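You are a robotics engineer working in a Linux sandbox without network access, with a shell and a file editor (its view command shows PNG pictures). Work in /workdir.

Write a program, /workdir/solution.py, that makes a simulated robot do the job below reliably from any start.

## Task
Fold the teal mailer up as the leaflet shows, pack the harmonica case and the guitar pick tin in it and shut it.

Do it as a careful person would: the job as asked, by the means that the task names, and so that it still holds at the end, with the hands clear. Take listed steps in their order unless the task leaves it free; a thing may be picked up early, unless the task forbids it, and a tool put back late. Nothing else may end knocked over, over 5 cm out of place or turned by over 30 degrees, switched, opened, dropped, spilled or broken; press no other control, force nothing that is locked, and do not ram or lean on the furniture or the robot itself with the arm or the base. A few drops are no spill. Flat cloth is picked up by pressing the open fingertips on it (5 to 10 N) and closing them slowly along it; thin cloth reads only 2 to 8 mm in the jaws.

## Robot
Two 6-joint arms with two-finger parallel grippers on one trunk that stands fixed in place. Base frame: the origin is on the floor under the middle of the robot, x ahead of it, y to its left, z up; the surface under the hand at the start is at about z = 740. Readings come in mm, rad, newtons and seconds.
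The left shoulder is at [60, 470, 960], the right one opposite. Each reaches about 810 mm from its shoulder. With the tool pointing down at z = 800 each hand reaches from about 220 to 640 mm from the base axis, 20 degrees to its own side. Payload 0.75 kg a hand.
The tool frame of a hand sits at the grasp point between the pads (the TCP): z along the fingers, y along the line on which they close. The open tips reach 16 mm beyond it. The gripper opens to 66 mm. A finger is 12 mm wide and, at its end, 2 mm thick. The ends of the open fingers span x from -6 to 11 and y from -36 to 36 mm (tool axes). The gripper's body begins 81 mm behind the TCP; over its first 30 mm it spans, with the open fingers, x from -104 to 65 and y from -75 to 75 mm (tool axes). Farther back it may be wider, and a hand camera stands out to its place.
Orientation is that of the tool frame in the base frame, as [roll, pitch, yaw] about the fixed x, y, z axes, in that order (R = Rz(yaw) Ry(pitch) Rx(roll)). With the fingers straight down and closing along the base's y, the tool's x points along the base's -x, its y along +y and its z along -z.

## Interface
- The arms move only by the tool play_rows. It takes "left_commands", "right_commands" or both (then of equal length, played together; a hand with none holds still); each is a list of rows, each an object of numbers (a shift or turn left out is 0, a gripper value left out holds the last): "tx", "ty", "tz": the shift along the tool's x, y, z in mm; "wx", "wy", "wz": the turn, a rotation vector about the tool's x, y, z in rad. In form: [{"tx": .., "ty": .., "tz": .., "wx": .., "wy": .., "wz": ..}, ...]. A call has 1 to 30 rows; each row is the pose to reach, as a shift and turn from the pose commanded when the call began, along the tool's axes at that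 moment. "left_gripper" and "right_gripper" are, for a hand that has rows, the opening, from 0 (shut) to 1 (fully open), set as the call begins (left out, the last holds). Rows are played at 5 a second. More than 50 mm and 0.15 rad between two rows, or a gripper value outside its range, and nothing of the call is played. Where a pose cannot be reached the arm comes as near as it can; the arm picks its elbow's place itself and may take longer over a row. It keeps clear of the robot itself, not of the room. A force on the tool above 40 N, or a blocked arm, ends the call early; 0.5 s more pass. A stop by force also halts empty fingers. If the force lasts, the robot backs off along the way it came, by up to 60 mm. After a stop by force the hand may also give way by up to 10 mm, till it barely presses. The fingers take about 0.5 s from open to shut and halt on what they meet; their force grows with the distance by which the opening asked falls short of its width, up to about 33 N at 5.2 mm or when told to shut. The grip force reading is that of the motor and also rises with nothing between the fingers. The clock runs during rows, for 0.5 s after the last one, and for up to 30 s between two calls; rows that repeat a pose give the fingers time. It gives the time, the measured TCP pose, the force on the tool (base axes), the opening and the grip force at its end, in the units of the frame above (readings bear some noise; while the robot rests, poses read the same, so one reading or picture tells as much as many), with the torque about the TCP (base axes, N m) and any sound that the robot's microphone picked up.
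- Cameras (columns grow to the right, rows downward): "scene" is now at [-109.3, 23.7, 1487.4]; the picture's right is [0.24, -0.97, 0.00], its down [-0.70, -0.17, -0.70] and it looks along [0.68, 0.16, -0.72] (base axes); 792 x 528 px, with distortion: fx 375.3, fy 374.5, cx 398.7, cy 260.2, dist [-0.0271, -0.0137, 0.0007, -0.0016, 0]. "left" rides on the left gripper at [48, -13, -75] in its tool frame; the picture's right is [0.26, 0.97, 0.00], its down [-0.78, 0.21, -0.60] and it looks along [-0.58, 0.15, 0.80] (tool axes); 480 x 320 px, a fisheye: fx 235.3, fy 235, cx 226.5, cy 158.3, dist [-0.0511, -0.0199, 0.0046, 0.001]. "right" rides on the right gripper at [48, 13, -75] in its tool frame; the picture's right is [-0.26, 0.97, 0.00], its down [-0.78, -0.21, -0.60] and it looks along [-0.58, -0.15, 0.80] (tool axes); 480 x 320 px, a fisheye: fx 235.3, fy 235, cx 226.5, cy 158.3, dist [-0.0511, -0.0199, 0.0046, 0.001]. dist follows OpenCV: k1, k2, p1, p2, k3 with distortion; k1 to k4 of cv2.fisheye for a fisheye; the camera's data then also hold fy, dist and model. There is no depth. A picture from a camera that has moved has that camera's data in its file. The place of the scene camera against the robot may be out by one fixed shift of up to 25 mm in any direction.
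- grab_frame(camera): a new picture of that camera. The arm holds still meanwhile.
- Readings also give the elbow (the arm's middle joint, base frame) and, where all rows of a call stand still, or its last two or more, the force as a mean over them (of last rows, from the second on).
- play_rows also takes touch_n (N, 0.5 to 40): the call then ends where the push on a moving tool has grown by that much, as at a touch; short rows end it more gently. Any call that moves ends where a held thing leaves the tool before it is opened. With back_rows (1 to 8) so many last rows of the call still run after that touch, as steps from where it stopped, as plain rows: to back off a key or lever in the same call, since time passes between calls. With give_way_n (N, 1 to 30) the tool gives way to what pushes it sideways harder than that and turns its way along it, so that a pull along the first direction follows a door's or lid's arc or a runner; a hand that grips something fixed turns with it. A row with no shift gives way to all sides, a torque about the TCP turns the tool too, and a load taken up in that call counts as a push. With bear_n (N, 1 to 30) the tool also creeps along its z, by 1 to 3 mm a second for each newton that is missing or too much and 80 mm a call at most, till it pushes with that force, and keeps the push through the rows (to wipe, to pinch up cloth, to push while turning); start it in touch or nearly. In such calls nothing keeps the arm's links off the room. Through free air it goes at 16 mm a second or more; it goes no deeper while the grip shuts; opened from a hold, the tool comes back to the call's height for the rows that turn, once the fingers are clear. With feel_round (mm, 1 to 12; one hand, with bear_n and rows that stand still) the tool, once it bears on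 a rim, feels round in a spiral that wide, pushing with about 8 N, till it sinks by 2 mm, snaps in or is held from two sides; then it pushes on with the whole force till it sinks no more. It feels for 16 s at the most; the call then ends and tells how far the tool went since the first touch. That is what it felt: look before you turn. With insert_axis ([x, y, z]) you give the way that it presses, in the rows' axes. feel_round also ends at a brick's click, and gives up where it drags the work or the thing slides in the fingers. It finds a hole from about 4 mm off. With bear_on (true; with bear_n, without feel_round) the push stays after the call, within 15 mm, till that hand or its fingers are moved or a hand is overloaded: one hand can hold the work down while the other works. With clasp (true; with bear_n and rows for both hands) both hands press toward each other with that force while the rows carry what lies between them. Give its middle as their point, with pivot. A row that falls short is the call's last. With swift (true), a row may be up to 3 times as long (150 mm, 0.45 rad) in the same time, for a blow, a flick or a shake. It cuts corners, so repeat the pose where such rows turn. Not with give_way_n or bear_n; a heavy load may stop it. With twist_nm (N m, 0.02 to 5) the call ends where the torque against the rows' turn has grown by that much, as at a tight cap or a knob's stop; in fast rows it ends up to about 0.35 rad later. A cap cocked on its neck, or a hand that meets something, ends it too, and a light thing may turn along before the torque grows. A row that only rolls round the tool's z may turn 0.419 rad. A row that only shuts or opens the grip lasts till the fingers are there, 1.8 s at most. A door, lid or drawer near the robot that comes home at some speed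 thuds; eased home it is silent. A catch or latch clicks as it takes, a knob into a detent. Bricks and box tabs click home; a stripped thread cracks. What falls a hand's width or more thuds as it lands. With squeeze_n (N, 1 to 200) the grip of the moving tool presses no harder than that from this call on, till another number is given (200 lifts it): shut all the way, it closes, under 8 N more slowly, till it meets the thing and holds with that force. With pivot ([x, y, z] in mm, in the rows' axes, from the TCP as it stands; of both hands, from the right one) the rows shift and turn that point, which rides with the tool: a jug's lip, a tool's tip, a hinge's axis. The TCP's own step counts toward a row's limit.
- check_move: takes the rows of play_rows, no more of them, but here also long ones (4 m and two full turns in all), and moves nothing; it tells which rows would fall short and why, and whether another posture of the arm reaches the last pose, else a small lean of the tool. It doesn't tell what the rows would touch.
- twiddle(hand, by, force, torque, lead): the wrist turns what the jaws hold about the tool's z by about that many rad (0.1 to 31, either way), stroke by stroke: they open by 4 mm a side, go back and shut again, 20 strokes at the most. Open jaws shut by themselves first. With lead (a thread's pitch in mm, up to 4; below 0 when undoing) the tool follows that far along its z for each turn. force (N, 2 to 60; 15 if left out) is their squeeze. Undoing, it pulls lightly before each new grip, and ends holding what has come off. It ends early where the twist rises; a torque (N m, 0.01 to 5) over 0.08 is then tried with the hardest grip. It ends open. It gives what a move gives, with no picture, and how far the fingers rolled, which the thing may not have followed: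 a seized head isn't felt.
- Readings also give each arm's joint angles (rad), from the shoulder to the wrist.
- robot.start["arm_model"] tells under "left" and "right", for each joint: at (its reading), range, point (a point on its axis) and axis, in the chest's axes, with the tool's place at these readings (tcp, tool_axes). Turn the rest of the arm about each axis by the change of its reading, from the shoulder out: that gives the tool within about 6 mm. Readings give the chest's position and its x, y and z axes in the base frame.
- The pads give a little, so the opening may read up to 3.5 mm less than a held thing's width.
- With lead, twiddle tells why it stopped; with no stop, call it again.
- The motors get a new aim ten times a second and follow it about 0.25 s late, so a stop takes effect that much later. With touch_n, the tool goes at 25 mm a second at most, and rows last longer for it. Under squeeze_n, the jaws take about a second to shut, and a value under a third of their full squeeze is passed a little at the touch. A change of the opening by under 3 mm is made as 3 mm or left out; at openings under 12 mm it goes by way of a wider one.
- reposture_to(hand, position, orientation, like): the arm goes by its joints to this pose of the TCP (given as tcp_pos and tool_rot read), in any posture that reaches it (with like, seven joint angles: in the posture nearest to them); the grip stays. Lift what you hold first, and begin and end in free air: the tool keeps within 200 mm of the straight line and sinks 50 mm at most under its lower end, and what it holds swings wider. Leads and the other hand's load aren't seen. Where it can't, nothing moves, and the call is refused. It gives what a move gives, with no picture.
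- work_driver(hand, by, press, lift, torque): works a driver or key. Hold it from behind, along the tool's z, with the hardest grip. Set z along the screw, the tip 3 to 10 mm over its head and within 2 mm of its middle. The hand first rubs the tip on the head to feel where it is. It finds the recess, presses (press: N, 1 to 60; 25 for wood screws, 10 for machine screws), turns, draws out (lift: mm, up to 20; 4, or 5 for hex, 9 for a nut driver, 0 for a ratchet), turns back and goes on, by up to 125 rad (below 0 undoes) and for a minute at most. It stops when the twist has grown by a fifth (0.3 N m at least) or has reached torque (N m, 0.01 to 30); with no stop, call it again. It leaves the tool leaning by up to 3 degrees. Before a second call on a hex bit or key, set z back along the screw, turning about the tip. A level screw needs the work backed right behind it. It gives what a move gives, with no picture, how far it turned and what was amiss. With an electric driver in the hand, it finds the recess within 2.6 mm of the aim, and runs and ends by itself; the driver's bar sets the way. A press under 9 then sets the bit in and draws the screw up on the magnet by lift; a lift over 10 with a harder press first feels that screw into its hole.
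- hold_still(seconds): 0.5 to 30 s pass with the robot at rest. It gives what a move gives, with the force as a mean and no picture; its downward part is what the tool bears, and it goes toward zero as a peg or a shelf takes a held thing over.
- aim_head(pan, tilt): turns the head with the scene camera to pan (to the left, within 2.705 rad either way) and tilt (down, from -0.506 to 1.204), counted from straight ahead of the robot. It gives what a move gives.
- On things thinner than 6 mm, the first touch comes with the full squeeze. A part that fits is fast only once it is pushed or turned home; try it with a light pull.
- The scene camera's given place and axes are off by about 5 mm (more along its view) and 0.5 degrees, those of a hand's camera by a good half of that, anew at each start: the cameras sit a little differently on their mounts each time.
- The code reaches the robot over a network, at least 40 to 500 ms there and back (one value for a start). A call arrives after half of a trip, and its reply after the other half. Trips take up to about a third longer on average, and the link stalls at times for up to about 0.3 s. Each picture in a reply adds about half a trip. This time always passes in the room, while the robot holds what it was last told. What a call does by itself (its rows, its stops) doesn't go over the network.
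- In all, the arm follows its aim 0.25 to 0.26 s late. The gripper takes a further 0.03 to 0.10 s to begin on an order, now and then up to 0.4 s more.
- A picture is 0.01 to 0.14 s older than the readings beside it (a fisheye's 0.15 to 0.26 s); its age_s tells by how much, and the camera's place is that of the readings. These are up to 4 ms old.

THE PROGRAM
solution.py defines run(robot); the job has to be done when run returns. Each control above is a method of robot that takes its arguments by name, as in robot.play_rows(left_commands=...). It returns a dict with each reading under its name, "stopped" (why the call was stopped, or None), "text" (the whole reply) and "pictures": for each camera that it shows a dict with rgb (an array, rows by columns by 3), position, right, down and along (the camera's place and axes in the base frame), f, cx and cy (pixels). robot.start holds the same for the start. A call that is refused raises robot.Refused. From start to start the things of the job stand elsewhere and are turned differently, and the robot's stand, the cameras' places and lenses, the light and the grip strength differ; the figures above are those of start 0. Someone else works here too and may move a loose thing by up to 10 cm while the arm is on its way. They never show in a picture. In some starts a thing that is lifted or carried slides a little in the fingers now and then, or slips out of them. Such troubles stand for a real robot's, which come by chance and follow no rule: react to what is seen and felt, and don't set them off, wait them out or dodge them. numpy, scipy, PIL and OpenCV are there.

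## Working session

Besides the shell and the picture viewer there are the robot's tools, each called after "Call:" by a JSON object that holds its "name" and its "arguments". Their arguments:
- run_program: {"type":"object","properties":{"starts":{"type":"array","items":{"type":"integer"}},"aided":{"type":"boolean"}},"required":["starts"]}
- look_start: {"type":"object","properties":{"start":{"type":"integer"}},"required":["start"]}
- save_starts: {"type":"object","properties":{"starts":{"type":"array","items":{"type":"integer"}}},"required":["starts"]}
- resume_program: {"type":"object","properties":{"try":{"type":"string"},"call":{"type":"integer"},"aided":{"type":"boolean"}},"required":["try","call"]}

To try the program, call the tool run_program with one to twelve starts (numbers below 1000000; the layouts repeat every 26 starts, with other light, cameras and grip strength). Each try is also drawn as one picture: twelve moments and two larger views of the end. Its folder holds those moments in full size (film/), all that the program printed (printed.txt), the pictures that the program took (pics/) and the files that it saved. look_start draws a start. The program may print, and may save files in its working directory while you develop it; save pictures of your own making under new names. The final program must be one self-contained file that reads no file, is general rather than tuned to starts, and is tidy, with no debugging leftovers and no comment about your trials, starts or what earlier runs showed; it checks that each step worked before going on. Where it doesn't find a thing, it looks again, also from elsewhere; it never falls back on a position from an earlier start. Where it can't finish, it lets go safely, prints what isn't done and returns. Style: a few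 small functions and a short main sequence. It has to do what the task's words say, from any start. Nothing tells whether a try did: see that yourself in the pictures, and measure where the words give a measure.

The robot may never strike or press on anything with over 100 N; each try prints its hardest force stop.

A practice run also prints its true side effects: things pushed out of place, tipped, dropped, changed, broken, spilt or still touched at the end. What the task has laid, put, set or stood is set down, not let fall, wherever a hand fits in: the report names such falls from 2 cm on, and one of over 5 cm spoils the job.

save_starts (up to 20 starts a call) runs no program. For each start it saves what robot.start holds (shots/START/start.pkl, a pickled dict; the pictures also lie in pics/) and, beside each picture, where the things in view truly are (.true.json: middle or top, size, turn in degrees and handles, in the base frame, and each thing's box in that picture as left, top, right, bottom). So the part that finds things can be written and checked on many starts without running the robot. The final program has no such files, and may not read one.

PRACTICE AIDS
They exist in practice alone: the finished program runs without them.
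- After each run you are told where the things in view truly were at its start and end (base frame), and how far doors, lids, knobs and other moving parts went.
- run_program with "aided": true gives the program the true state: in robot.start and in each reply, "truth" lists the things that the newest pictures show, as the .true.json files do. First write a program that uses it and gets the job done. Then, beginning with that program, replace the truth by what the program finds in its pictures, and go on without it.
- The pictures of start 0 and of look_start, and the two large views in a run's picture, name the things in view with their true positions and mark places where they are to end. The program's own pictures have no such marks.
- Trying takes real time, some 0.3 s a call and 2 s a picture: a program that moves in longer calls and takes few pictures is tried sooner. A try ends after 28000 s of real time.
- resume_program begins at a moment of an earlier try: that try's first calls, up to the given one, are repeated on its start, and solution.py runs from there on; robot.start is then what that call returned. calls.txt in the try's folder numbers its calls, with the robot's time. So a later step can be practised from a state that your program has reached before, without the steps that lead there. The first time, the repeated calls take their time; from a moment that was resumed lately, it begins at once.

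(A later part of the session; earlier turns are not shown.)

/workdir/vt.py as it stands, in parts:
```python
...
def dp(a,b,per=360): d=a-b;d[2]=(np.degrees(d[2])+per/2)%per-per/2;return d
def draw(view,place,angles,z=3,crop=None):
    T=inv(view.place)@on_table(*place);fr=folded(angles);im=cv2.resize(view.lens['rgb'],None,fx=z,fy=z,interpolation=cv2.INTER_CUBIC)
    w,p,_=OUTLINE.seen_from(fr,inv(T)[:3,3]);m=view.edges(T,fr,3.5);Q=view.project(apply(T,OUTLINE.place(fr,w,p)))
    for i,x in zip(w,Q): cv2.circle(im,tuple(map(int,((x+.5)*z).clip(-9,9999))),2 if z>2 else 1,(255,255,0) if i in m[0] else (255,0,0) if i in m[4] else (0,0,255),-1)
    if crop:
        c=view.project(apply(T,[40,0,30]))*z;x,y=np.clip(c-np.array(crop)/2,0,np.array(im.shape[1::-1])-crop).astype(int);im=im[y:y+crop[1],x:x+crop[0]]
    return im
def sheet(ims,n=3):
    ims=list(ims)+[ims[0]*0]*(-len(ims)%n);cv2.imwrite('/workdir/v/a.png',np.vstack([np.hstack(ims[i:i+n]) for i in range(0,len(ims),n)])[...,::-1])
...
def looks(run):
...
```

```bash
cd /workdir && sed -n 1,360p f/e_steps.py
```

```text
# ---------------------------------------------------------------- getting ready

WORK_X = 412  # where the mailer is folded: within reach, and clear of the robot's base plate
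PACK_X = 398
PLATE_X = 185
PARKING = np.array([420, 425])  # where an item waits: off the hands' way, and well behind the table's edge
SURVEY = [(340, 240, 90, 30, 30, -80), (340, 90, 130, -10, -20, -120), (420, 50, 110, -40, -10, 10),
          (350, 30, 190, 30, 70, 80), (380, 300, 160, -20, 50, 120)]
LOOKOUTS = [spot([390, 420, 170], lean(10, 0, -20)), spot([290, 370, 170], lean(20, 0, -20)), spot([400, 260, 170], lean(5, 5, -20))]


def survey(job):
    """Look at the flat blank from several sides, to learn its place and the errors of arms and cameras."""
    job.robot.aim_head(pan=0.0, tilt=0.95)
    job.both.home()
    before, shots = search_mailer(job.view("scene"), {}, 0), []
    for name, hand in job.hands.items():
        for T in [spot(s[:3], lean(*s[3:])) for s in SURVEY] + [HOME]:
            hand.swing(T, ROOM)
            shots.append((name, hand.arm.joints, job.view(name)))
    scene = job.view("scene")
    place = search_mailer(scene, {}, 0)
    if (np.abs(place - before) > [7, 7, 0.05]).any():
        raise Mishap("the mailer has moved")
    place, offsets, errors = fit_robot(scene, shots, place)
    scene.place = moved(scene.place, errors["scene"])
    if support([scene], place, {}) @ [1, -3] < 80:
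        raise Mishap("no flat mailer is seen")
    job.place, job.camera_errors = place, errors
    for name, arm in job.arms.items():
        arm.offsets = offsets[name]
    job.wait(0.5)
    job.both.relax()


def locate(hand, item):
    """The item's place, as the head sees it, or else a hand from above its side of the table."""
    job = hand.job
    place = find_item(job.view("scene"), item)
    for seeker in (hand, job.hands[OTHER[hand.name]]):
        for T in LOOKOUTS:
            if place is None:
                seeker.swing(T, ROOM)
                place = find_item(job.view(seeker.name), item)
        if place is None or seeker is not hand:
            seeker.home()
    if place is None:
        raise Mishap(f"the {item} isn't seen")
    return place


def grasp_pose(arm, place, height):
    """The most upright grasp across the item that is in reach and keeps the hand's body off the base plate."""
    body = [(18, 75, -85), (18, -75, -85), (-27, 75, -85), (-27, -75, -85), (60, 0, -80), (-104, 0, -110)]
    grasps = []
    for spin in (0, 180):
        for tilt in range(-40, 41, 10):
            T = on_table(*place) @ spot([0, 0, height], lean(tilt, 0, spin))
            q = inverse(arm.s, T, EASY_WRIST)
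            if q is not None and inverse(arm.s, raised(T, 110), q) is not None:
                crowding = max(0, PLATE_X + 45 - apply(T, body)[:, 0].min())
                grasps.append((abs(tilt) + 2 * crowding + 5 * abs(q[5] + 0.5), T))
    if not grasps:
        raise Mishap(f"the {arm.name} hand can't reach the item")
    return min(grasps, key=lambda grasp: grasp[0])[1]


def pick(hand, item, place):
    """Take hold of the item where it lies. Gives the tool's pose in the item's frame."""
    job, arm, (_, width, height) = hand.job, hand.arm, ITEMS[item][1]
    hand.grip(66)
    for _ in range(3):
        job.swing(arm, raised(grasp_pose(arm, place, height - 11), 70))
        guess, place = place, find_item(job.view(hand.name), item)
        if place is None:
            hand.home()
            place = locate(hand, item)
        if np.linalg.norm((place - guess)[:2]) < 15:
            break
    T = grasp_pose(arm, place, height - 11)
    if (np.abs(twist(arm.aim, raised(T, 70))) > [20] * 3 + [0.3] * 3).any():
        job.swing(arm, raised(T, 70))
    job.go({arm: [raised(T, 22)]})
    job.go({arm: [T]}, step=10)
    hand.grip(0, squeeze=20)
    if abs(arm.width - width) > 5:
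        raise Mishap(f"the {item} isn't in the fingers")
    job.carrier, job.picked_at, held = hand.name, T, inv(on_table(*place)) @ arm.tool
    return pose(p=[0, -apply(held, TIP)[1], 0]) @ held


def park(hand, item):
    """Carry the item, just above the table, to where the hands won't sweep."""
    job, arm = hand.job, hand.arm
    place = locate(hand, item)
    if np.linalg.norm(place[:2] - PARKING * [1, arm.s]) < 40:
        return hand.home()
    pick(hand, item, place)
    start = arm.aim
    end = pose(p=[*(PARKING * [1, arm.s] - apply(start, TIP)[:2]), 0]) @ start
    job.go({arm: [raised(start, 16), raised(end, 16)]}, step=15)
    job.go({arm: [raised(end, 2)]}, step=5)
    hand.release(20)
    job.go({arm: [raised(end, 90)]})
    if find_item(job.view(hand.name), item) is None:
        raise Mishap(f"the {item} isn't where it was put")
    hand.home()


def slide(job, goal, spots, stance=(12, -25), press=9):
    """Press on the mailer with both hands, each at the handiest of these spots, and slide it to the goal (x, y, yaw)."""
    def over(arm, place, height=0):
        x, y, z = apply(on_table(*place), contacts[arm])
        R = lean(np.interp(x, [300, 400], [8, -14]), *stance)
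        return arm.mirror @ spot([x, arm.s * y, z + height], R) @ arm.mirror

    job.let_go()
    contacts = {arm: min(([u, arm.s * v, z] for u, v, z in spots), key=lambda p: abs(apply(job.frame, p)[0] - 360) + 0.6 * abs(p[0]))
                for arm in job.arms.values()}
    job.both.grip(0)
    for arm in contacts:
        job.swing(arm, over(arm, job.place, 60))
    job.go({arm: [over(arm, job.place, 9)] for arm in contacts})
    job.go({arm: [over(arm, job.place, -1)] for arm in contacts}, step=4)
    job.both.stay([0, 0, -6], wait=1)
    job.both.relax()
    contacts = {arm: apply(inv(job.frame) @ arm.tool, TIP) for arm in contacts}
    job.both.stay([0, 0, -press], wait=press // 2)
    path = np.linspace(job.place, goal, 3 + int(np.linalg.norm((goal - job.place) * [1, 1, 200]) / 10))
    tips = {arm: np.array([apply(on_table(*place), point) for place in path]) for arm, point in contacts.items()}
    job.play({arm: [over(arm, place) for place in path] for arm in contacts},
             {arm: 2.7 * unit(np.diff(tips[arm], axis=0, prepend=tips[arm][:1])) - [0, 0, 9] for arm in contacts})
    job.place = goal
    job.both.insist()
    job.both.stay(wait=1)
    job.both.back_off(60)
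    job.both.home()
    job.look()


def square(job, x=WORK_X, slack=1.0):
    """Have the mailer lie straight, this far ahead."""
    for leeway in (1, 1, 1, 1.5, 1.5):
        if (np.abs(job.place - [x, 0, 0]) < max(slack, leeway) * np.array([11, 25, 0.07])).all():
            return
        flat_ears = [(u, 108, 3) for u, wall in ((-85, "front"), (85, "back")) if job.angles[wall] < 10]
        if is_locked(job.angles, "left inner"):
            seat_sides(job)
        else:
            slide(job, np.array([x, 0.0, 0.0]), [(0, 125, 3), *flat_ears])
    raise Mishap("the mailer doesn't slide")


# ---------------------------------------------------------------- folding
# A crease that is held bent for some seconds keeps about this share of the bend, so walls are bent well past upright.

KEPT = 0.575


def spring(panel, angle, rest):
    """The moment (N mm) that holds a crease at this angle."""
    _, (du, _), _, outline = PANELS[panel]
    return 0.042 * np.ptp(outline, axis=0)[abs(du)] * max(0, angle - max(rest, 0.52 * angle - 2))


def bend(hand, panel, start, peak, point, tool, across=0, yielding=lambda angle: {}):
    """Push a panel round its crease to the peak angle, hold it there and ease it back.

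    At each angle, the fingertip bears on the panel at point(angle), the tool is turned as tool(angle),
    and other creases give way as yielding(angle).
    """
    _, (du, dv), crease, _ = PANELS[hand.named(panel)]

    def sweep(angles, rest):
        frames = [hand.panel(panel, {panel: a, **yielding(a)}) for a in angles]
        hand.follow([spot(apply(M, point(a)), tool(a), across) for a, M in zip(angles, frames)],
                    [M[:3, 2] * spring(hand.named(panel), a, rest) / (np.dot(point(a), [du, abs(dv), 0]) - crease)
                     for a, M in zip(angles, frames)])

    sweep(steps(start, peak), hand.angle(panel))
    rest = hand.job.angles[hand.named(panel)] = max(hand.angle(panel), KEPT * peak)
    hand.job.wait(5)
    sweep(steps(peak, rest - 14), rest)


def flick(hand, panel, edge, creases, peak, force):
    """Lift a flat panel's free edge by friction: bear on it with a fingertip and follow its arc."""
    def frame(angle):
        return hand.panel(panel, {**dict.fromkeys(NAMES[1:], 0), **dict.fromkeys(creases, angle / len(creases))})

    def at(angle, out=0, z=0):
        return spot(apply(frame(angle), edge + [0, out, z]) + found, lean(0, 8), 33)

    found, angles = 0, [1, 3, 7, *steps(7, peak, 8)]
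    hand.swing(at(0, 4, 45))
    hand.go(at(0, 4, 10), grip=66)
    hand.go(at(0, 4, -0.7), step=4)
    hand.relax()
    found = (hand.tip(33) - edge) * [1, 0, 1]
    hand.go(at(0), push=[0, -force, -1], step=10, wait=2)
    hand.relax()
    found = hand.tip(33) - edge
    hand.follow([at(a) for a in angles], [-force * frame(a)[:3, 1] for a in angles])
    hand.go(at(peak, 15, 0.5), step=16)


def get_under(hand, panel, u, v, creases, peak, force):
    """Slip the outer fingertip under the flat panel whose edge is at (u, v)."""
    def at(out, z, tilt):
        return spot([u, v + out, z], lean(0, tilt), 33)

    for tries in range(3):
        if tries != 1 or sum(map(hand.angle, creases)) < 7:
            flick(hand, panel, np.array([u, v, 0]), creases, peak, force)
        hand.go(at(8, 22, 35), at(6, 8, 52))
        hand.go(at(6, 2.5, 54), step=4)
        hand.go(at(-20, 3, 58), push=[0, -1.5, 0.5], step=6)
        if hand.tip(33)[1] < v - 8:
            return
        hand.go(at(6, 3, 52), at(20, 25, 45), step=15)
        hand.job.look(hand.named(panel))
    raise Mishap(f"the finger doesn't get under the {hand.named(panel)}")


def raise_wall(hand, wall, peak):
    """Lift the front or back wall off the table by way of its ear, and pinch the ear straight again."""
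    def at(angle, width=66):
        M = hand.panel(wall, {wall: angle})
        point = [d * np.interp(angle, [4, 30], [100, 108]), np.interp(angle, [4, 20], [90, 72]), 0]
        swivel = -d * np.interp(angle, [10, 45], [0, 29 - 9 * d])
        return M @ spot(point, about("z", np.radians(swivel)) @ lean(0, np.interp(angle, [4, 40, 60, 80], [58, 86, 86, 96])), width / 2)

    def push(angle):
        return hand.panel(wall, {wall: angle})[:3, 2] * spring(wall, angle, 0) / 54

    job, d, ear = hand.job, PANELS[wall][1][0], hand.named(wall + " ear")
    get_under(hand, ear, 88 * d, 134, [ear], 36, 6)
    hand.go(at(4), push=[0, -1.5, 1], step=7)
    angles = steps(4, peak - 12)
    hand.follow(list(map(at, angles)), list(map(push, angles)))
    for width in (44, 22, 0):
        hand.go(at(peak - width / 6, width), push=0.8 * push(peak), step=15, grip=width)
    job.angles.update({wall: KEPT * peak, ear: 3})
    job.wait(3)
    hand.grip(66)
    hand.go(*map(at, steps(peak - 30, KEPT * peak - 12)), step=15)
    hand.back_off(75)
    hand.home()
    job.look(wall, ear)


def expect(job, panel, low, high):
    if not low <= job.angles[panel] <= high:
        raise Mishap(f"the {panel} stands at {job.angles[panel]:.0f} degrees")


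def expect_card(hand, panel):
    if not 1 < hand.arm.width < 7:
        raise Mishap(f"the {panel} isn't in the fingers")


def fold_back(job):
    """Lift the back wall, then bend it over by the lid, which stays upright and so ends leaning back."""
    def pinch(back, lid, v=66):
        M = hand.panel("lid", {"back": back, "lid": lid})
        return M @ spot([174, v, MID], about("z", -0.24) @ lean(0, np.interp(back, [35, 62], [72, 90])))

    def drive(backs, lids, back_rest, lid_rest):
        hand.follow(list(map(pinch, backs, lids)),
                    [hand.panel("back", {"back": a})[:3, 2] * (spring("back", a, back_rest) + spring("lid", -b, -lid_rest)) / 65
                     for a, b in zip(backs, lids)])

    hand = job.hands["left"]
    if job.angles["back"] < 30:
        square(job, np.clip(free_depth(job.view("scene")) - 300, 322, WORK_X))
        crowded = job.place[0] < 365
        job.hold("right", [-22 if crowded else 0, 20, 3], lean(-3, 15, -45) if crowded else lean(-20, 15, 0))
        raise_wall(hand, "back", 82)
        expect(job, "back", 30, 95)
    square(job, WORK_X - 4, slack=1.1)
    job.hold("right", [-25, 20, 3], lean(-31, 22, 25))
    back, lid = job.angles["back"], job.angles["lid"]
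    hand.swing(pinch(back, lid, 165))
    hand.go(pinch(back, lid), pinch(max(back, 62), lid), step=15, grip=66)
    hand.grip(0)
    expect_card(hand, "lid")
    backs = np.r_[steps(max(back, 62), 150), steps(150, 161, 2.5)]
    drive(backs, np.minimum(lid, 75 - backs), back, lid)
    job.angles.update({"back": 89, "lid": -47, "left back ear": -43, "right back ear": -43})
    job.wait(8)
    backs = steps(161, 94)
    drive(backs, np.interp(backs, [94, 161], [-48, -86]), 94, -48)
    hand.grip(40)
    hand.back_off(100)
    hand.home()
    job.look("left back ear", "right back ear")
    expect(job, "back", 84, 100)


def fold_front(job):
    """Lift the front wall, then bend it over with the shut fingers."""
    def point(angle):
        return [-110, 41, np.interp(angle, [45, 80], [-6, 0])]

    def tool(angle):
        return lean(*(np.interp(angle, [40, 140], ends) for ends in ((-18, -43), (11, 25), (-17, -29))))

    hand = job.hands["left"]
    square(job, slack=1.3)
    if job.angles["front"] < 30:
        job.hold("right", [0, 25, 3], lean(-8, 14, 10))
        raise_wall(hand, "front", 92)
        expect(job, "front", 30, 95)
    job.hold("right", [31, 45, 3], lean(-18, 2), push=[-2, 0, -16])
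    start = job.angles["front"] - 12
    T = spot(apply(hand.panel("front", {"front": start}), point(start + 12)), tool(start + 12))
    hand.swing(backed(T, 70))
    hand.go(T, step=20, grip=0)
    bend(hand, "front", start, 147, point, tool)
    job.angles.update({"left front ear": -37, "right front ear": -37})
    hand.back_off(70)
    hand.home()
    job.look("left front ear", "right front ear")
    expect(job, "front", 82, 100)


def fold_ear(hand, wall):
    """Sweep an ear round with one finger and crimp it flat against its wall, which the other finger backs."""
    def at(out, inward, width, rise=5, roll=12 * (wall == "back")):
        R = about("y", np.radians(roll)) @ about("z", -0.47 * d) @ lean(0, 90, 90 - 90 * d)
        return M @ spot([d * (75 + rise), 85 + out, MID + inward], R, -d * width / 2)

    def push(angle):
        return M[:3, :3] @ [0, -sind(angle), cosd(angle)] * spring(ear, angle, start) / 50

    job, ear, d = hand.job, hand.named(wall + " ear"), PANELS[wall][1][0]
    if job.angles[ear] >= 88:
        return
    square(job, slack=1.5)
    steady(hand)
    M, start = hand.panel(wall), job.angles[ear]
    behind = 48 * sind(min(start, 0)) - 20
    hand.swing(at(85, behind, 0, 25))
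    hand.go(at(26, behind, 0, 4), step=20, grip=0)
    hand.go(at(28, behind / 2 - 10, 0, 2), at(33, -20, 0, 0), push=0.7 * push(0), step=10)
    hand.grip(50)
    angles = steps(8, 80, 9)
    hand.follow([at(38 * cosd(a), 38 * sind(a), 50, min(7, a / 5)) for a in angles], [push(a) + [0, 0, 1.5] for a in angles])
    hand.insist()
    hand.go(at(-10, 40, 50), push=push(100), step=7)
    hand.grip(36, squeeze=15)
    hand.go(at(-20, 35, 36), at(-30, 36, 36), push=push(135) * [0.3, 0.6, 0], step=7)
    for width in (26, 16):
        hand.go(at(-30, width - 2, width), step=9, grip=width)
    hand.go(at(-29, 5, 6, roll=0), step=9, wait=12, grip=0)
    crimped = 4.5 < hand.arm.width < 9
    job.angles[ear] = 100
    for width in (14, 22, 30, 38):
        hand.go(at(-29, width + 1, width), step=9, grip=width)
    hand.go(at(-15, 41, 40), at(20, 41, 40), at(70, 41, 40, 25), step=12)
```

```bash
cd /workdir && sed -n 361,690p f/e_steps.py
```

```text
    hand.home()
    job.look(ear)
    expect(job, ear, 70 if crimped else 88, 120)


def steady(hand):
    """Have the other hand hold the mailer down in the middle."""
    hand.job.hold(OTHER[hand.name], [0, 15, 3], lean(-14, 10, 6))


def raise_side(hand):
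    """Lift a side's long flap and bend it up. The pinch covers its inner crease, so that the one beside it breaks first."""
    def at(outer, top, width=0, v=152):
        return hand.panel("top", {"outer": outer, "top": top}) @ spot([0, v, MID], lean(0, 90), width / 2)

    def push(outer):
        return hand.panel("outer", {"outer": outer})[:3, 2] * min(3, outer / 12)

    job = hand.job
    if hand.angle("outer") > 38:
        return
    steady(hand)
    get_under(hand, "inner", 0, 224, ["top", "inner"], 68, 5)
    hand.go(at(6, 26, 32, 196), push=[0, -1, 1], step=8, grip=32)
    hand.go(at(18, 20, 32), push=[0, -1, 1], step=7)
    hand.go(at(18, 20, 14), push=[0, -0.5, 1], step=6, grip=14)
    hand.insist(4)
    hand.go(at(18, 20), step=6, wait=2, grip=0)
    expect_card(hand, hand.named("inner"))
    hand.follow([at(20 - top / 10, top) for top in steps(20, 78)], np.zeros(3))
    job.wait(1)
    angles = steps(12, 87, 4)
    hand.follow([at(a, 91 - 1.07 * a) for a in angles], list(map(push, angles)))
    hand.insist(6)
    job.angles.update({hand.named("outer"): 50, hand.named("top"): 12, hand.named("inner"): 5})
    job.wait(3)
    hand.go(at(68, 5), at(50, 12), step=6)
    hand.grip(26)
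    hand.back_off(90)
    hand.home()
    job.look(hand.named("outer"))
    expect(job, hand.named("outer"), 35, 80)


def fold_sides(job):
    """With both hands, stand the outer walls up, turn the inner walls in over the ears and click their tabs home."""
    def at(v, z, tilt, width):
        return spot([-8, v, z], lean(-8, tilt), width / 2)

    hands = job.both
    way_in = [at(200, 42, 65, 55), at(140, 42, 65, 55), at(98, 48, 60, 55), at(95, 48, 15, 55), at(95, 38, 15, 55)]
    job.let_go()
    job.look()
    hands.grip(55)
    hands.swing(at(225, 60, 65, 55))
    hands.go(way_in[0])
    hands.go(*way_in[1:3], push=[0, -3, 0], step=12)
    hands.go(*way_in[3:], push=[0, -2, -4], step=8)
    hands.go(at(95, 38, 12, 32), push=[0, -2, -4], step=6, wait=1, grip=32)
    for _ in range(2):
        hands.go(at(93, 20, 8, 32), at(94, 6, 6, 32), push=[0, -2, -2], step=6, grip=32)
        hands.go(at(89, 14, 5, 10), step=6, wait=4, grip=0)
        for hand in job.hands.values():
            if hand.arm.width > 13:  # its tabs stick on the base: rock the inner finger up
                hand.go(at(89, 12, 14, 20), at(89, 14, 5, 10), step=2, wait=2)
        hands.grip(0, squeeze=16)
        hands.go(at(88, 8, 3, 10), push=[0, 0, -10], step=2, wait=14)
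        hands.stay(wait=2)
        if job.clicks >= 4:
            break
    thickness = max(arm.width for arm in hands.arms)
    for name in SIDE:
        job.angles = with_side(job.angles, name, LOCKED)
    hands.grip(20)
    hands.go(at(95, 24, 8, 36), step=6, grip=36)
    hands.go(at(97, 48, 15, 55), step=8, grip=55)
    hands.go(*way_in[2::-1], step=15)
    hands.home()
    job.look()
    for name in SIDE:
        expect(job, name + " inner", 80, 100)
    if thickness > 11.5:
        raise Mishap("an inner wall is short of its slots")


def seat_sides(job):
    """Press on the side walls' tops, so that the tabs sit fast, and draw the mailer a little nearer."""
    slide(job, np.array([PACK_X, 0.0, 0.0]), [(0, 77, 68)], stance=(56, 0), press=16)


def drive_flap(hand, peak, rest):
    """Pinch the tuck flap from the side, bring lid and flap to the peak angles, and let them go at their rest angles."""
    def pinch(angles, v=55):
        return hand.panel("flap", dict(zip(("lid", "flap"), angles))) @ spot([266, v, MID], lean(0, 90, 180))

    job = hand.job
    start = job.angles["lid"], job.angles["flap"]
    hand.swing(pinch(start, 150))
    hand.grip(30)
    hand.go(pinch(start), step=20)
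    hand.grip(0)
    expect_card(hand, "flap")
    hand.go(*map(pinch, np.linspace(start, peak, 20)), step=15)
    hand.insist()
    job.angles["lid"], job.angles["flap"] = rest
    job.wait(4)
    hand.go(*map(pinch, np.linspace(peak, rest, 10)), step=15)
    hand.grip(22)
    hand.back_off(95)
    hand.home()
    job.look("lid", "flap")


def fold_flap(hand):
    square(hand.job, PACK_X, slack=1.7)
    steady(hand)
    lid = hand.angle("lid")
    drive_flap(hand, (lid - 15, 106), (lid, 56))
    expect(hand.job, "flap", 42, 75)


def fold_wing(hand):
    """Bend a lid wing forward with the finger that is behind it."""
    def yielding(angle):
        return {"back": np.interp(angle, [0, 10], [back, 90]), "lid": lid + np.interp(angle, [0, 15, 40, 70, 102], [0, 8, 14, 13, 8])}

    square(hand.job, PACK_X, slack=1.7)
    steady(hand)
    R, back, lid = hand.panel("lid")[:3, :3] @ lean(0, 86), hand.angle("back"), hand.angle("lid")
    T = spot(apply(hand.panel("wing"), [166, 115, -14]), R, 33)
    hand.swing(backed(T, 50))
    hand.go(T, step=20)
    bend(hand, "wing", hand.angle("wing") - 10, 104, lambda angle: [166, 115, 0], lambda angle: R, 33, yielding)
    hand.back_off(70)
    hand.home()
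    hand.job.look(hand.named("wing"))
    expect(hand.job, hand.named("wing"), 40, 80)


# ---------------------------------------------------------------- packing and shutting
# The items lie side by side. The tin goes in at the middle and is pushed to the front; the harmonica case
# goes in behind it, tilted to keep the fingers off the back wall. For each: (u, v) of its front edge, and the tilt.

BEDS = {"guitar pick tin": (-19, -32, -4), "harmonica case": (12.5, 15, -22)}


def look_inside(hand, item):
    """The u of the item's front and rear edges in the mailer and the v of its middle, or None."""
    hand.swing(spot([-10, 35, 105], lean(-5, -8, -90)))
    hand.grip(66)
    return find_packed(hand.job.view(hand.name), item, hand.job.frame)


def find_inside(hand, item):
    extent = look_inside(hand, item)
    if extent is None:
        raise Mishap(f"the {item} isn't seen in the mailer")
    return extent


def put_in(hand, item):
    job, arm, (u, v, tilt), width = hand.job, hand.arm, BEDS[item], ITEMS[item][1][1]
    held = pick(hand, item, locate(hand, item))
    bed = pose(about("y", np.radians(tilt)), [u, v, 5]) @ pose(p=[width / 2, 0, 0])
    T = max((bed @ pose(about("z", yaw)) @ held for yaw in (np.pi / 2, -np.pi / 2)), key=lambda T: arm.s * T[1, 0])
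    job.go({arm: [raised(arm.aim, 20), job.frame @ pose(p=[-30, 220 * arm.s, 22]) @ T]}, step=20)
    job.look()
    job.go({arm: [job.frame @ pose(p=by) @ T for by in ([-30, 200 * arm.s, 80], [-30, 0, 80], [tilt, 0, 70], [0, 0, 28])]}, step=20)
    job.go({arm: [job.frame @ T]}, step=7)
    hand.release()
    hand.back_off(90)


def pack(hand, item):
    hand.job.let_go()
    square(hand.job, PACK_X, slack=1.7)
    if look_inside(hand, item) is None:
        hand.home()
        put_in(hand, item)
        find_inside(hand, item)
    hand.home()
    hand.job.look()


def push_forward(hand, item):
    """Push the item toward the front wall, leaving room for the tuck flap."""
    _, rear, v = find_inside(hand, item)
    end = rear + 5.5
    for _ in range(3):
        if rear > 3:
            end -= rear
            behind = spot([min(38, rear + 14), hand.arm.s * v, 12], lean(-18, 0, -90))
            ahead = spot([max(end, -3), hand.arm.s * v, 12], lean(-5, 0, -90))
            hand.grip(0)
            hand.go(raised(behind, 80), raised(behind, 25))
            hand.go(behind, ahead, step=5)
            hand.go(pose(p=[6, 0, 12]) @ ahead, pose(p=[-12, 0, 90]) @ ahead, step=19)
            _, rear, v = find_inside(hand, item)
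    hand.home()
    hand.job.look()
    if rear > 6:
        raise Mishap(f"the {item} doesn't slide forward")


def hold_by_wall(job, u):
    """Hold the mailer down with the flank of the right fingers on the side wall."""
    job.hold("right", [u, 80, 69], lean(-5, 70))


def raise_lid(hand):
    job, lid, flap = hand.job, hand.angle("lid"), hand.angle("flap")
    if lid < -15:
        square(job, PACK_X, slack=1.5)
    if not -15 <= lid <= 28:
        hold_by_wall(job, -35)
        drive_flap(hand, (26, flap + 12) if lid < 0 else (-8, flap), (4, flap))
        job.let_go()
    expect(job, "lid", -15, 28)


def tuck_wings(job):
    """With one finger of each hand pressing a wing in and the other behind the lid, lower the lid until the wings are inside."""
    def at(lid, wing, width):
        point = apply(hands.panel("wing", {"lid": lid, "wing": wing}), [195, 108, 0])
        return spot(point, hands.panel("lid", {"lid": lid})[:3, :3] @ lean(0, 115, 180), width / 2)

    def push(lid, wing):
        return (hands.panel("wing", {"lid": lid, "wing": wing})[:3, 2] * spring("left wing", wing, rest) / 31
                + hands.panel("lid", {"lid": lid})[:3, 2] * (1 + spring("lid", lid, start) / 148) * (lid > start))

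    hands = job.both
    job.look()
    start, rest = job.angles["lid"], min(job.angles["left wing"], job.angles["right wing"], 68)
    hands.grip(52)
    hands.swing(backed(at(start, rest - 15, 52), 45))
    hands.go(at(start, rest - 15, 52), step=20)
    wings, lids = steps(rest - 15, 103, 7), steps(start, 57, 4)
    hands.follow([at(start, wing, 52) for wing in wings], [push(start, wing) for wing in wings])
    hands.go(at(start, 103, 36), push=push(start, 103), step=4, grip=36)
    hands.follow([at(lid, 103, 36) for lid in lids], [push(lid, 103) for lid in lids])
    job.angles.update({"lid": 45, "left wing": 88, "right wing": 88})


def set_lid_ajar(job):
    """Let the wings go and bend the lid on, so far that it springs back only to half shut and keeps them inside."""
    def at(lid, width=66):
        return hands.panel("lid", {"lid": lid}) @ spot([197, 58, 0], lean(0, 132, 180), -width / 2)

    def push(lid):
        return 1.4 * hands.panel("lid", {"lid": lid})[:3, 2]

    hands, lids = job.both, steps(58, job.lid_bend, 3)
    for width in (36, 50, 66):
        hands.go(at(58, width), push=push(58), step=5, grip=width)
    hands.follow(list(map(at, lids)), list(map(push, lids)))
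    job.wait(6)
    hands.go(*map(at, steps(job.lid_bend, 40, 9)), step=5)
    hands.back_off(70)
    hands.home()
    job.look("lid")
    job.lid_bend += np.clip(45 - job.angles["lid"], -12, 8)
    expect(job, "lid", 34, 55)


def tuck_flap(hand):
    """Take the lid's front corner between the open fingers: one bends the flap in behind the front wall, one lowers the lid."""
    def on_flap(lid, flap, width):
        point = apply(hand.panel("flap", {"lid": lid, "flap": flap}), [263, -45, 0])
        return spot(point, tool(np.interp(lid, [50, 66], [20, 30])), -width / 2)

    def on_lid(lid, width=66):
        return spot(apply(hand.panel("lid", {"lid": lid}), [185, -45, 0]), tool(10), width / 2)

    def tool(tilt):
        return about("y", np.radians(-tilt)) @ lean(0, 22, -90)

    def push(lid, flap):
        return hand.panel("flap", {"lid": lid, "flap": flap})[:3, 2] * np.interp(flap, [rest, 100], [0, 4])

    job = hand.job
    hold_by_wall(job, -5)
    start, rest = job.angles["lid"], job.angles["flap"]
    level = min(start + 5, 48)
    path = np.linspace((start, rest - 7), (level, 124), 15)
    hand.swing(raised(backed(on_flap(start, rest - 15, 66), 20), 25))
    hand.go(on_flap(start, rest - 15, 66), step=20)
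    hand.follow([on_flap(*angles, 66) for angles in path], [push(*angles) for angles in path])
    hand.go(on_flap(level + 2, 124, 44), push=[3.2, 0, -2.7], step=6, grip=44)
    hand.follow([on_flap(lid, 123, 44) for lid in steps(level + 2, 66, 2)], [2.5, 0, -3.5])
    hand.go(on_lid(68, 44), push=[0, 0, -4], step=5)
    hand.go(on_lid(69), on_lid(75), push=[0, 0, -4], step=6, grip=66)
    job.let_go()
    hand.follow([on_lid(lid) for lid in steps(75, 90, 2)], [0, 0, -8])
    hand.stay([0, 0, -14], wait=5)
    job.angles.update({"lid": 91, "flap": 88})
    hand.stay(wait=1)
    hand.back_off(70)
    hand.home()
    job.look("lid", "flap")


def press_lid(hand):
    job, angles = hand.job, steps(hand.angle("lid") - 10, 90, 3)
    path = [spot(apply(hand.panel("lid", {"lid": a}), [200, 0, 0]), lean(-15, 12, -25)) for a in angles]
    hand.grip(0)
    hand.swing(raised(path[0], 30))
    hand.follow(path, [[0, 0, -min(7, k)] for k in range(len(path))])
    hand.stay([0, 0, -17], wait=10)
    job.angles.update({"lid": 91, "flap": 88})
    hand.stay(wait=1)
    hand.back_off(70)
    hand.home()
    job.look("lid")


def shut(hand):
    job = hand.job
    if job.angles["lid"] + job.angles["flap"] < 165:
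        raise_lid(hand)
        tuck_wings(job)
        set_lid_ajar(job)
        tuck_flap(hand)
        expect(job, "flap", 165 - job.angles["lid"], 125)
    if job.angles["lid"] < 88:
        press_lid(hand)
    expect(job, "lid", 86, 100)
```

```bash
cd /workdir && ls; ls runs | tail -12; ls runs/050_start10; cat vt.py; cat reach.py; cat t20.py 2>/dev/null || cat t20
```

```text
__pycache__
an1.py
an10.py
an2.py
an3.py
an4.py
an5.py
an6.py
an7.py
an8.py
an9.py
build
d1.py
d2.py
design.py
dr
dry.py
dry2.py
ed.py
exp
f
f048
f049
flat.py
geo.py
hist
last
mk
pics
reach.py
rect.py
rep
replay.py
res
runs
s1.py
s2.py
s3.py
shots
sim2.py
solution.py
src
start0
t1.py
t10.py
t11.py
t12.py
t13.py
t14.py
t15.py
t16.py
t17.py
t18.py
t19.py
t2.py
t20.py
t3.py
t4.py
t5.py
t6.py
t7.py
t8.py
t9.py
tr
track.pkl
v
vt.py
049_start3
049_start4
049_start6
049_start8
050_start10
050_start11
050_start12
050_start14
050_start15
050_start18
050_start19
050_start23
calls.txt
film
film.png
log.pkl
pics
printed.txt
solution.py
import pickle,json,sys,time,glob
for f in('a_kin','b_model','c_vision'): exec(open(f'/workdir/f/{f}.py').read())
np.set_printoptions(suppress=True,linewidth=220,precision=1)
TN={'back':'back wall','front':'front wall','lid':'lid','flap':'tuck flap'}
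for _h in SIDE: TN.update({_h+' outer':_h+' outer wall',_h+' top':_h+' wall top',_h+' inner':_h+' inner wall',_h+' wing':_h+' lid wing',_h+' front ear':_h+' front ear',_h+' back ear':_h+' back ear'})
def tplace(T,name='teal mailer'):
    m=[t for t in T if t['name']==name]
    return np.r_[m[0]['centre'][:2],np.radians(m[0]['yaw']+90)] if m else None
def tangles(T): return {k:t['now'] for t in T for k,n in TN.items() if t['name']=='teal mailer '+n}
def dp(a,b,per=360): d=a-b;d[2]=(np.degrees(d[2])+per/2)%per-per/2;return d
def draw(view,place,angles,z=3,crop=None):
    T=inv(view.place)@on_table(*place);fr=folded(angles);im=cv2.resize(view.lens['rgb'],None,fx=z,fy=z,interpolation=cv2.INTER_CUBIC)
    w,p,_=OUTLINE.seen_from(fr,inv(T)[:3,3]);m=view.edges(T,fr,3.5);Q=view.project(apply(T,OUTLINE.place(fr,w,p)))
    for i,x in zip(w,Q): cv2.circle(im,tuple(map(int,((x+.5)*z).clip(-9,9999))),2 if z>2 else 1,(255,255,0) if i in m[0] else (255,0,0) if i in m[4] else (0,0,255),-1)
    if crop:
        c=view.project(apply(T,[40,0,30]))*z;x,y=np.clip(c-np.array(crop)/2,0,np.array(im.shape[1::-1])-crop).astype(int);im=im[y:y+crop[1],x:x+crop[0]]
    return im
def sheet(ims,n=3):
    ims=list(ims)+[ims[0]*0]*(-len(ims)%n);cv2.imwrite('/workdir/v/a.png',np.vstack([np.hstack(ims[i:i+n]) for i in range(0,len(ims),n)])[...,::-1])
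FLAT=dict.fromkeys(NAMES[1:],0)
def looks(run):
    "(look entry, views, true place, true angles) for each look of a run"
    L=pickle.load(open('/workdir/runs/%s/log.pkl'%run,'rb'));TA=dict(FLAT);tp=None
    for i,e in enumerate(L):
        if e['kind']=='pic' and e['truth']:
            TA.update(tangles(e['truth']));p=tplace(e['truth']);tp=tp if p is None else p
        if e['kind']=='look':
            P=[]
            for x in L[i-1::-1]:
                if x['kind']!='pic' or x['cam'] in [p['cam'] for p in P]: break
                P.insert(0,x)
            yield e,(lambda P=P:[mkview(x) for x in P]),tp,dict(TA)
def mkview(x):
    v=View(dict(x['data'],rgb=cv2.imdecode(x['data']['rgb'],1)));c=x['cam'];v.cam=c
    if c in SIDE: v.place=x['arms'][c]['tool']@inv(x['arms'][c]['measured'])@v.place
    v.place=moved(v.place,x['err']);v.arms=x['arms'];return v
"reach.py 'expr' 'angles dict' : map of box places where the step is within reach"
import sys,numpy as np
g={'__name__':'x'};exec(''.join(open('f/%s.py'%f).read() for f in('a_kin','b_model','c_vision','d_arms','e_steps')),g);globals().update({k:v for k,v in g.items() if k!='__name__'})
class R:
    class Refused(Exception): pass
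def mk(place,ang):
    j=Job.__new__(Job);r=R();r.start={}
    for n,s in SIDE.items():
        m=np.diag([1,s,1,1]);T=ROOM@m@HOME@m;q=inverse(s,T,EASY_WRIST)
        r.start.update({n+'_tool_rot':Rotation.from_matrix(T[:3,:3]).as_euler('xyz'),n+'_tcp_pos':T[:3,3],n+'_joint angles':np.insert(q,2,0),n+'_width':3})
    Job.__init__(j,r);j.place=place;j.angles=with_side(with_side({**j.angles,'front':89,'back':90},'left',LOCKED),'right',LOCKED);j.angles.update(ang);return j
M=[9,999]
def send(j,c,grip=None,**o):
    for arm,P in c.items():
        for T in P:
            q=inverse(arm.s,T,arm.joints)
            if q is None: raise Mishap('cmd')
            M[0]=min(M[0],abs(q[4]));arm.joints=q
            B=apply(T,[(18,75,-85),(18,-75,-85),(-27,75,-85),(-27,-75,-85),(60,0,-80),(-104,0,-110)]);M[1]=min([M[1],*(max(p[0]-185,p[2]-833) for p in B)])
        arm.command=P[-1];arm.tool=arm.aim;arm.joints=arm.planned
def swing(j,arm,goal): arm.joints=arm.planned=arm.posture(goal,EASY_WRIST);arm.aim=arm.tool=arm.command=goal
Job.send=send;Job.swing=swing;Job.wait=Job.look=lambda *a:0;g['expect']=lambda *a:0;why=set()
for x in range(345,440,10):
    row=''
    for y in(-40,-20,0,20,40):
        for yaw in(-.15,-.07,0,.07,.15):
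            job=mk(np.array([x,y,yaw]),eval(sys.argv[2]));left,right=job.hands.values();M[:]=9,999
            try: eval(sys.argv[1],g,dict(job=job,left=left,right=right));row+='p' if M[1]<8 else 's' if M[0]<.15 else '.'
            except Mishap as e:
                import traceback;f=[f for f in traceback.extract_tb(e.__traceback__)[1:] if f.name in g][-1];k=f.lineno-g[f.name].__code__.co_firstlineno;row+=chr(97+k%26).upper();why.add('%s=%s:%d %s'%(row[-1],f.name,k,str(e)[:9]))
        row+=' '
    print(x,row)
print(*sorted(why))
"closing summary"
from vt import *
for r in sorted(glob.glob('runs/%s*'%sys.argv[1])):
  L=pickle.load(open(r+'/log.pkl','rb'));o={};hv=[]
  for i,e in enumerate(L):
    if e['kind']=='pic' and e['truth'] and e['cam']=='scene' and e['step'].startswith('shut') and L[i-1]['kind']=='move':
        A=tangles(e['truth']);o[L[i-1]['where']]='%.0f/%.0f'%(A.get('lid',0),A.get('flap',0));p=tplace(e['truth']);a=e['arms']['right']
        if a['push'][2]<-10 and p is not None: hv=[apply(inv(on_table(*p))@a['tool'],TIP).round(),A.get('right wing')]
  print(r[14:],*[o.get(k) for k in['set_lid_ajar:12','set_lid_ajar:15']+['tuck_flap:%d'%k for k in(20,22,23,24,25,26)]],*hv)
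```

```bash
cd /workdir && cat dry2.py; cat res; cat rep | head -60
```

```text
"dry run of the f/ build: python3 dry2.py starts... ; env ONLY=step prefix, ALL=1 also fingers"
import sys,os,numpy as np,dry
from dry import *
DEPTH=[704,612,668,668,660,660,732,660,676,660,640,700,676,660,688,712,688,700,636,712,700,712,648,660,628,664]
for n in map(int,sys.argv[1:]):
    g={'__name__':'x'};exec(compile(open('/workdir/solution.py').read(),'sol','exec'),g);m=Mock(n);Mock.rep={};Mock.last={};G=g['DEV']
    g['JOINT_STIFFNESS']*=1e6;g['TRACE']=('-',);g['MISHAPS']=0
    class P:
        @property
        def ang(s): return dict(G['job'].angles,**G.get('ang',{}))
    m.proxy=P();m.B=lambda:G['job'].frame
    T={t['name']:np.r_[t['centre'][:2],np.radians(t['yaw']+90)] for t in m.r['truth'] if 'yaw' in t and 'centre' in t}
    class V: place=np.eye(4)
    g['Job'].view=lambda s,c:V();g['search_mailer']=lambda *a:T['teal mailer'];g['support']=lambda *a:np.array([200,0])
    g['fit_robot']=lambda s,sh,p:(p,dict.fromkeys(SIDE,np.zeros(6)),dict.fromkeys(['scene',*SIDE],np.zeros(6)))
    g['Job'].look=lambda j,*d:j.angles.update({'lid':-37,d[0]:68} if len(d)==1 and d[0].endswith('wing') else {'lid':-40,'back':84} if len(d)==1 and d[0].endswith('back ear') else {'back':89} if j.angles['left inner']==90 else {});g['free_depth']=lambda v:DEPTH[n];g['find_item']=lambda v,k,*a:T[k];m.check_move=lambda **k:dict(text='')
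    g['fit_mailer']=lambda v,p,a,r:(p,a);seen=[]
    def fp(v,k,B):
        if np.linalg.norm(T[k][:2]-B[:2,3])<70: seen.append(k);return (-19,27,-32) if len(seen)<3 else (-43,0,-32)
    g['find_packed']=fp
    oldp=m.panels;m.panels=lambda *a:oldp(*a) if os.environ.get('PANELS') and G['step'].startswith(tuple(os.environ.get('ONLY','').split(','))) else 0
    old=m.play_rows;held={};where={}
    def play(**a):
        r=old(**a);r['time_s']=m.n
        for h,(k,v) in zip(SIDE,g['ITEMS'].items()):
            if h+'_gripper' in a:
                if a[h+'_gripper']==0:
                    if a.get('squeeze_n')==16: r['heard']='click '*4
                    if 18<a.get('squeeze_n',200)<25: held[h]=m.T[h][:2,3]-T[k][:2]
                    r[h+'_width']=m.r[h+'_width']=v[1][1] if h in held else 3
                elif h in held: T[k]=np.r_[m.T[h][:2,3]-held.pop(h),T[k][2]]
        return r
    m.play_rows=play;g['pickle']=type('p',(),{'dump':lambda *a:0});g['open']=lambda *a:0;m.grab_frame=lambda camera:dict(pictures=m.start['pictures'])
    oi=g['Job'].swing
    def sw(j,arm,goal):
        q=g['inverse'](arm.s,goal,g['EASY_WRIST'])
        if q is not None:
            f=q.copy();f[3]-=np.pi*np.sign(q[3]);f[4]*=-1;f[5]-=np.pi*np.sign(q[5]);d=np.abs(f-g['EASY_WRIST']).sum()-np.abs(q-g['EASY_WRIST']).sum()
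            if d<1: print('   branch margin',G['step'],arm.name,round(d,2),q[3:].round(1))
        return oi(j,arm,goal)
    g['Job'].swing=sw
    g['run'](m);W={e['t']:e for e in g['LOG'] if e['kind']=='move'}
    print('== start',n,m.n,'calls',m.rows,'rows',*[e['text'][-300:] for e in g['LOG'] if e['kind']=='note'])
    for k,v in m.rep.items():
        o={}
        for d,c in v:
            if c in W and W[c]['step'].startswith(tuple(os.environ.get('ONLY','').split(','))): o[W[c]['where']]=min(d,o.get(W[c]['where'],d))
        if o and (os.environ.get('PANELS') or '/' not in k) and 'sing' not in k: print('  ',k+':',' '.join('%s(%g)'%(a,round(b,2 if abs(b)<1 else 0)) for a,b in o.items()))
#!/usr/bin/env python3
"./res RUN 'step prefix' 'settings' : dev build that resumes at the beginning of that step; prints the call number"
import sys,subprocess,re;sys.path.insert(0,'/workdir')
from vt import *
r='/workdir/runs/'+sys.argv[1];L=pickle.load(open(r+'/log.pkl','rb'));i=[e.get('step','').startswith(sys.argv[2]) for e in L].index(True)
e=[x for x in L[:i] if 'place' in x][-1];err={x['cam']:x['err'].tolist() for x in L[:i] if x['kind']=='pic'}
R=dict(step=sys.argv[4] if len(sys.argv)>4 else sys.argv[2],place=e['place'].tolist(),angles={k:float(v) for k,v in e['angles'].items()},err={k:err[k] for k in['scene',*SIDE]},offsets={n:a['offsets'].tolist() for n,a in e['arms'].items()})
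subprocess.run(['/workdir/build','RESUME=%r\n%s'%(R,sys.argv[3])]);print('t',e['t'])
print(*[l[:70] for l in open(r+'/calls.txt') if any(abs(float(x)-e['t'])<.8 for x in re.findall(r'(\d+\.\d+) s',l)[:1])],sep='\n')
#!/usr/bin/env python3
"./rep RUN [step prefix for detail] ; RUN like 040 or 040_start3"
import sys;sys.path.insert(0,'/workdir')
from vt import *
short=lambda k:''.join(w[0] for w in k.split()) if ' ' in k else k[:2].upper()
def main(pat,det):
  for r in sorted(glob.glob('/workdir/runs/%s'%(pat if '_' in pat else pat+'*'))):
    L=pickle.load(open(r+'/log.pkl','rb'));print('==',r[14:],'t=%.0f'%L[-1]['t']);TA={};step=None;tp=None;shown={};worst=np.zeros(3)
    def changed():
        s=' '.join('%s %.0f'%(short(k),v) for k,v in TA.items() if abs(v-shown.get(k,0))>2.5);shown.update({k:v for k,v in TA.items() if abs(v-shown.get(k,0))>2.5});return s
    for i,e in enumerate(L):
        if e['kind']=='note': print('  !! %.0f'%e['t'],e['text'][-330:]);continue
        d=det and e['step'].startswith(det)
        if e['kind']=='pic':
            if e['truth']:
                TA.update(tangles(e['truth']));p=tplace(e['truth']);tp=tp if p is None else p
                if d and L[i-1]['kind']=='move' and p is not None:
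                    t=[t for t in e['truth'] if t['name']=='teal mailer'][0]['tilt'];print('          ',dp(tp,e['place']).round(),'tilt %d'%t if t else '',changed())
        elif e['kind']=='look':
            now={}
            for x in L[i-3:i]:
                if x['kind']=='pic' and x['truth']: now.update(tangles(x['truth']))
            if tp is None: TA.update(e['angles']);err=np.zeros(3)
            else: err=dp(e['place'],tp)
            bad=' '.join('%s %.0f(%.0f)'%(short(k),e['angles'][k],v) for k,v in now.items() if abs(e['angles'][k]-v)>(12 if k.endswith(('top','inner')) else 6));c=changed()
            if (d or not det) and (c or bad or d or np.abs(err-worst).max()>2.5): print('%4.0f %-22s'%(e['t'],e['step'].replace('the ','')),'%.0f %.0f %.0f'%(*e['place'][:2],np.degrees(e['place'][2])),'e%.0f,%.0f,%.0f'%tuple(err),'|',c,'| SEEN '+bad if bad else '','' if e['ok'] else 'LOST');worst=err
        elif d:
            B=on_table(*e['place']);prev=[x for x in L[:i] if x['kind']=='move'][-1:] or [e];s=''
            for h,a in e['arms'].items():
                b=prev[0]['arms'][h]
                if np.abs(a['aim']-b['aim']).max()>1e-6 or abs(a['width']-b['width'])>1 or np.abs(a['push']-b['push']).max()>.1:
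                    m=[1,SIDE[h],1];f=lambda v:','.join('%.0f'%x for x in v)
                    s+=' %s %s lag %s F %s w%.1f'%(h[0],f(apply(inv(B)@a['tool'],TIP)*m),f((apply(a['aim'],TIP)-apply(a['tool'],TIP))@B[:3,:3]*m),f(np.array(e['reply'][h+'_contact_force'])@B[:3,:3]*m),a['width'])
            x=[l for l in e['reply']['text'].split('\n') if l and not l.startswith(('left_','right_','chest','head','time_s','stop','left j','right j'))]
            print('  %4.0f %-14s'%(e['t'],e['where']),s,*x)
main(sys.argv[1],tuple(sys.argv[2:]))
```

```bash
cd /workdir && cat > t21.py <<'E'
from vt import *
r=sys.argv[1]
L=[x for x in looks(r) if x[0]['step'].startswith('shut')]
for e,V,tp,TA in L: print(e['t'],e['doubt'],e['angles']['lid'],e['angles']['flap'],TA['lid'],TA['flap'],dp(e['place'],tp), e['angles']['back'],TA['back'],TA['front'])
e,V,tp,TA=L[int(sys.argv[2])]
ims=[draw(v,tp,TA,4 if v.cam=='scene' else 3,(660,500)) for v in V()]+[draw(v,e['place'],e['angles'],4 if v.cam=='scene' else 3,(660,500)) for v in V()]
sheet(ims)
E
python3 t21.py 050_start11 -1
```

```text
884.4 () -39.73140762286599 53.4810285973272 -40.8 54.9 [ 2.1 -4.3 -0.5] 90.97686040401128 90.2 89.5
914.6 ('lid', 'flap') -0.42873634763891955 55.95887653820346 0.2 59.2 [ 2.5 -4.2 -0.3] 91.69426249683603 90.3 89.5
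921.6 () -0.8673244487119326 55.98410104025181 0.2 59.2 [ 2.3 -3.9 -0.4] 92.09777137213582 90.3 89.5
961.6 ('lid',) 52.16227511399692 60.24314875962256 55.7 59.2 [ 2.9 -3.7 -0.5] 93.08017940514189 91.2 89.5
970.4 () 46.52845375712048 60.95564008536744 50.5 59.2 [ 2.8 -3.8 -0.6] 93.4874271511372 91.2 89.5
1002.9 ('lid', 'flap') 83.14505274999281 89.45807280907599 91.5 88.1 [ 3.1 -3.9 -0.9] 93.05162368367255 91.0 89.4
1021.0 ('lid',) 83.1628007950979 89.44496112115029 91.5 88.1 [ 4.  -5.6 -0.8] 93.02041176842903 91.0 89.3
1021.0 ('front', 'back', 'lid', 'flap', 'left outer', 'left top', 'left inner', 'left back ear', 'left front ear', 'left wing', 'right outer', 'right top', 'right inner', 'right back ear', 'right front ear', 'right wing') 83.17927674305963 89.46785648906584 91.5 88.1 [ 4.  -5.7 -0.8] 93.00973899948883 91.0 89.3
1041.6 ('lid',) 83.19686820363917 89.35279297220796 91.5 88.1 [ 5.2 -7.8 -0.7] 93.04566575351956 91.1 89.3
1041.6 ('front', 'back', 'lid', 'flap', 'left outer', 'left top', 'left inner', 'left back ear', 'left front ear', 'left wing', 'right outer', 'right top', 'right inner', 'right back ear', 'right front ear', 'right wing') 83.16576086819266 89.3649946170936 91.5 88.1 [ 5.2 -7.8 -0.7] 93.06052052677342 91.1 89.3
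1061.9 ('lid',) 83.23015705268689 89.25688874481072 91.5 88.1 [ 6.2 -9.4 -0.6] 93.08024437653876 91.0 89.3
```

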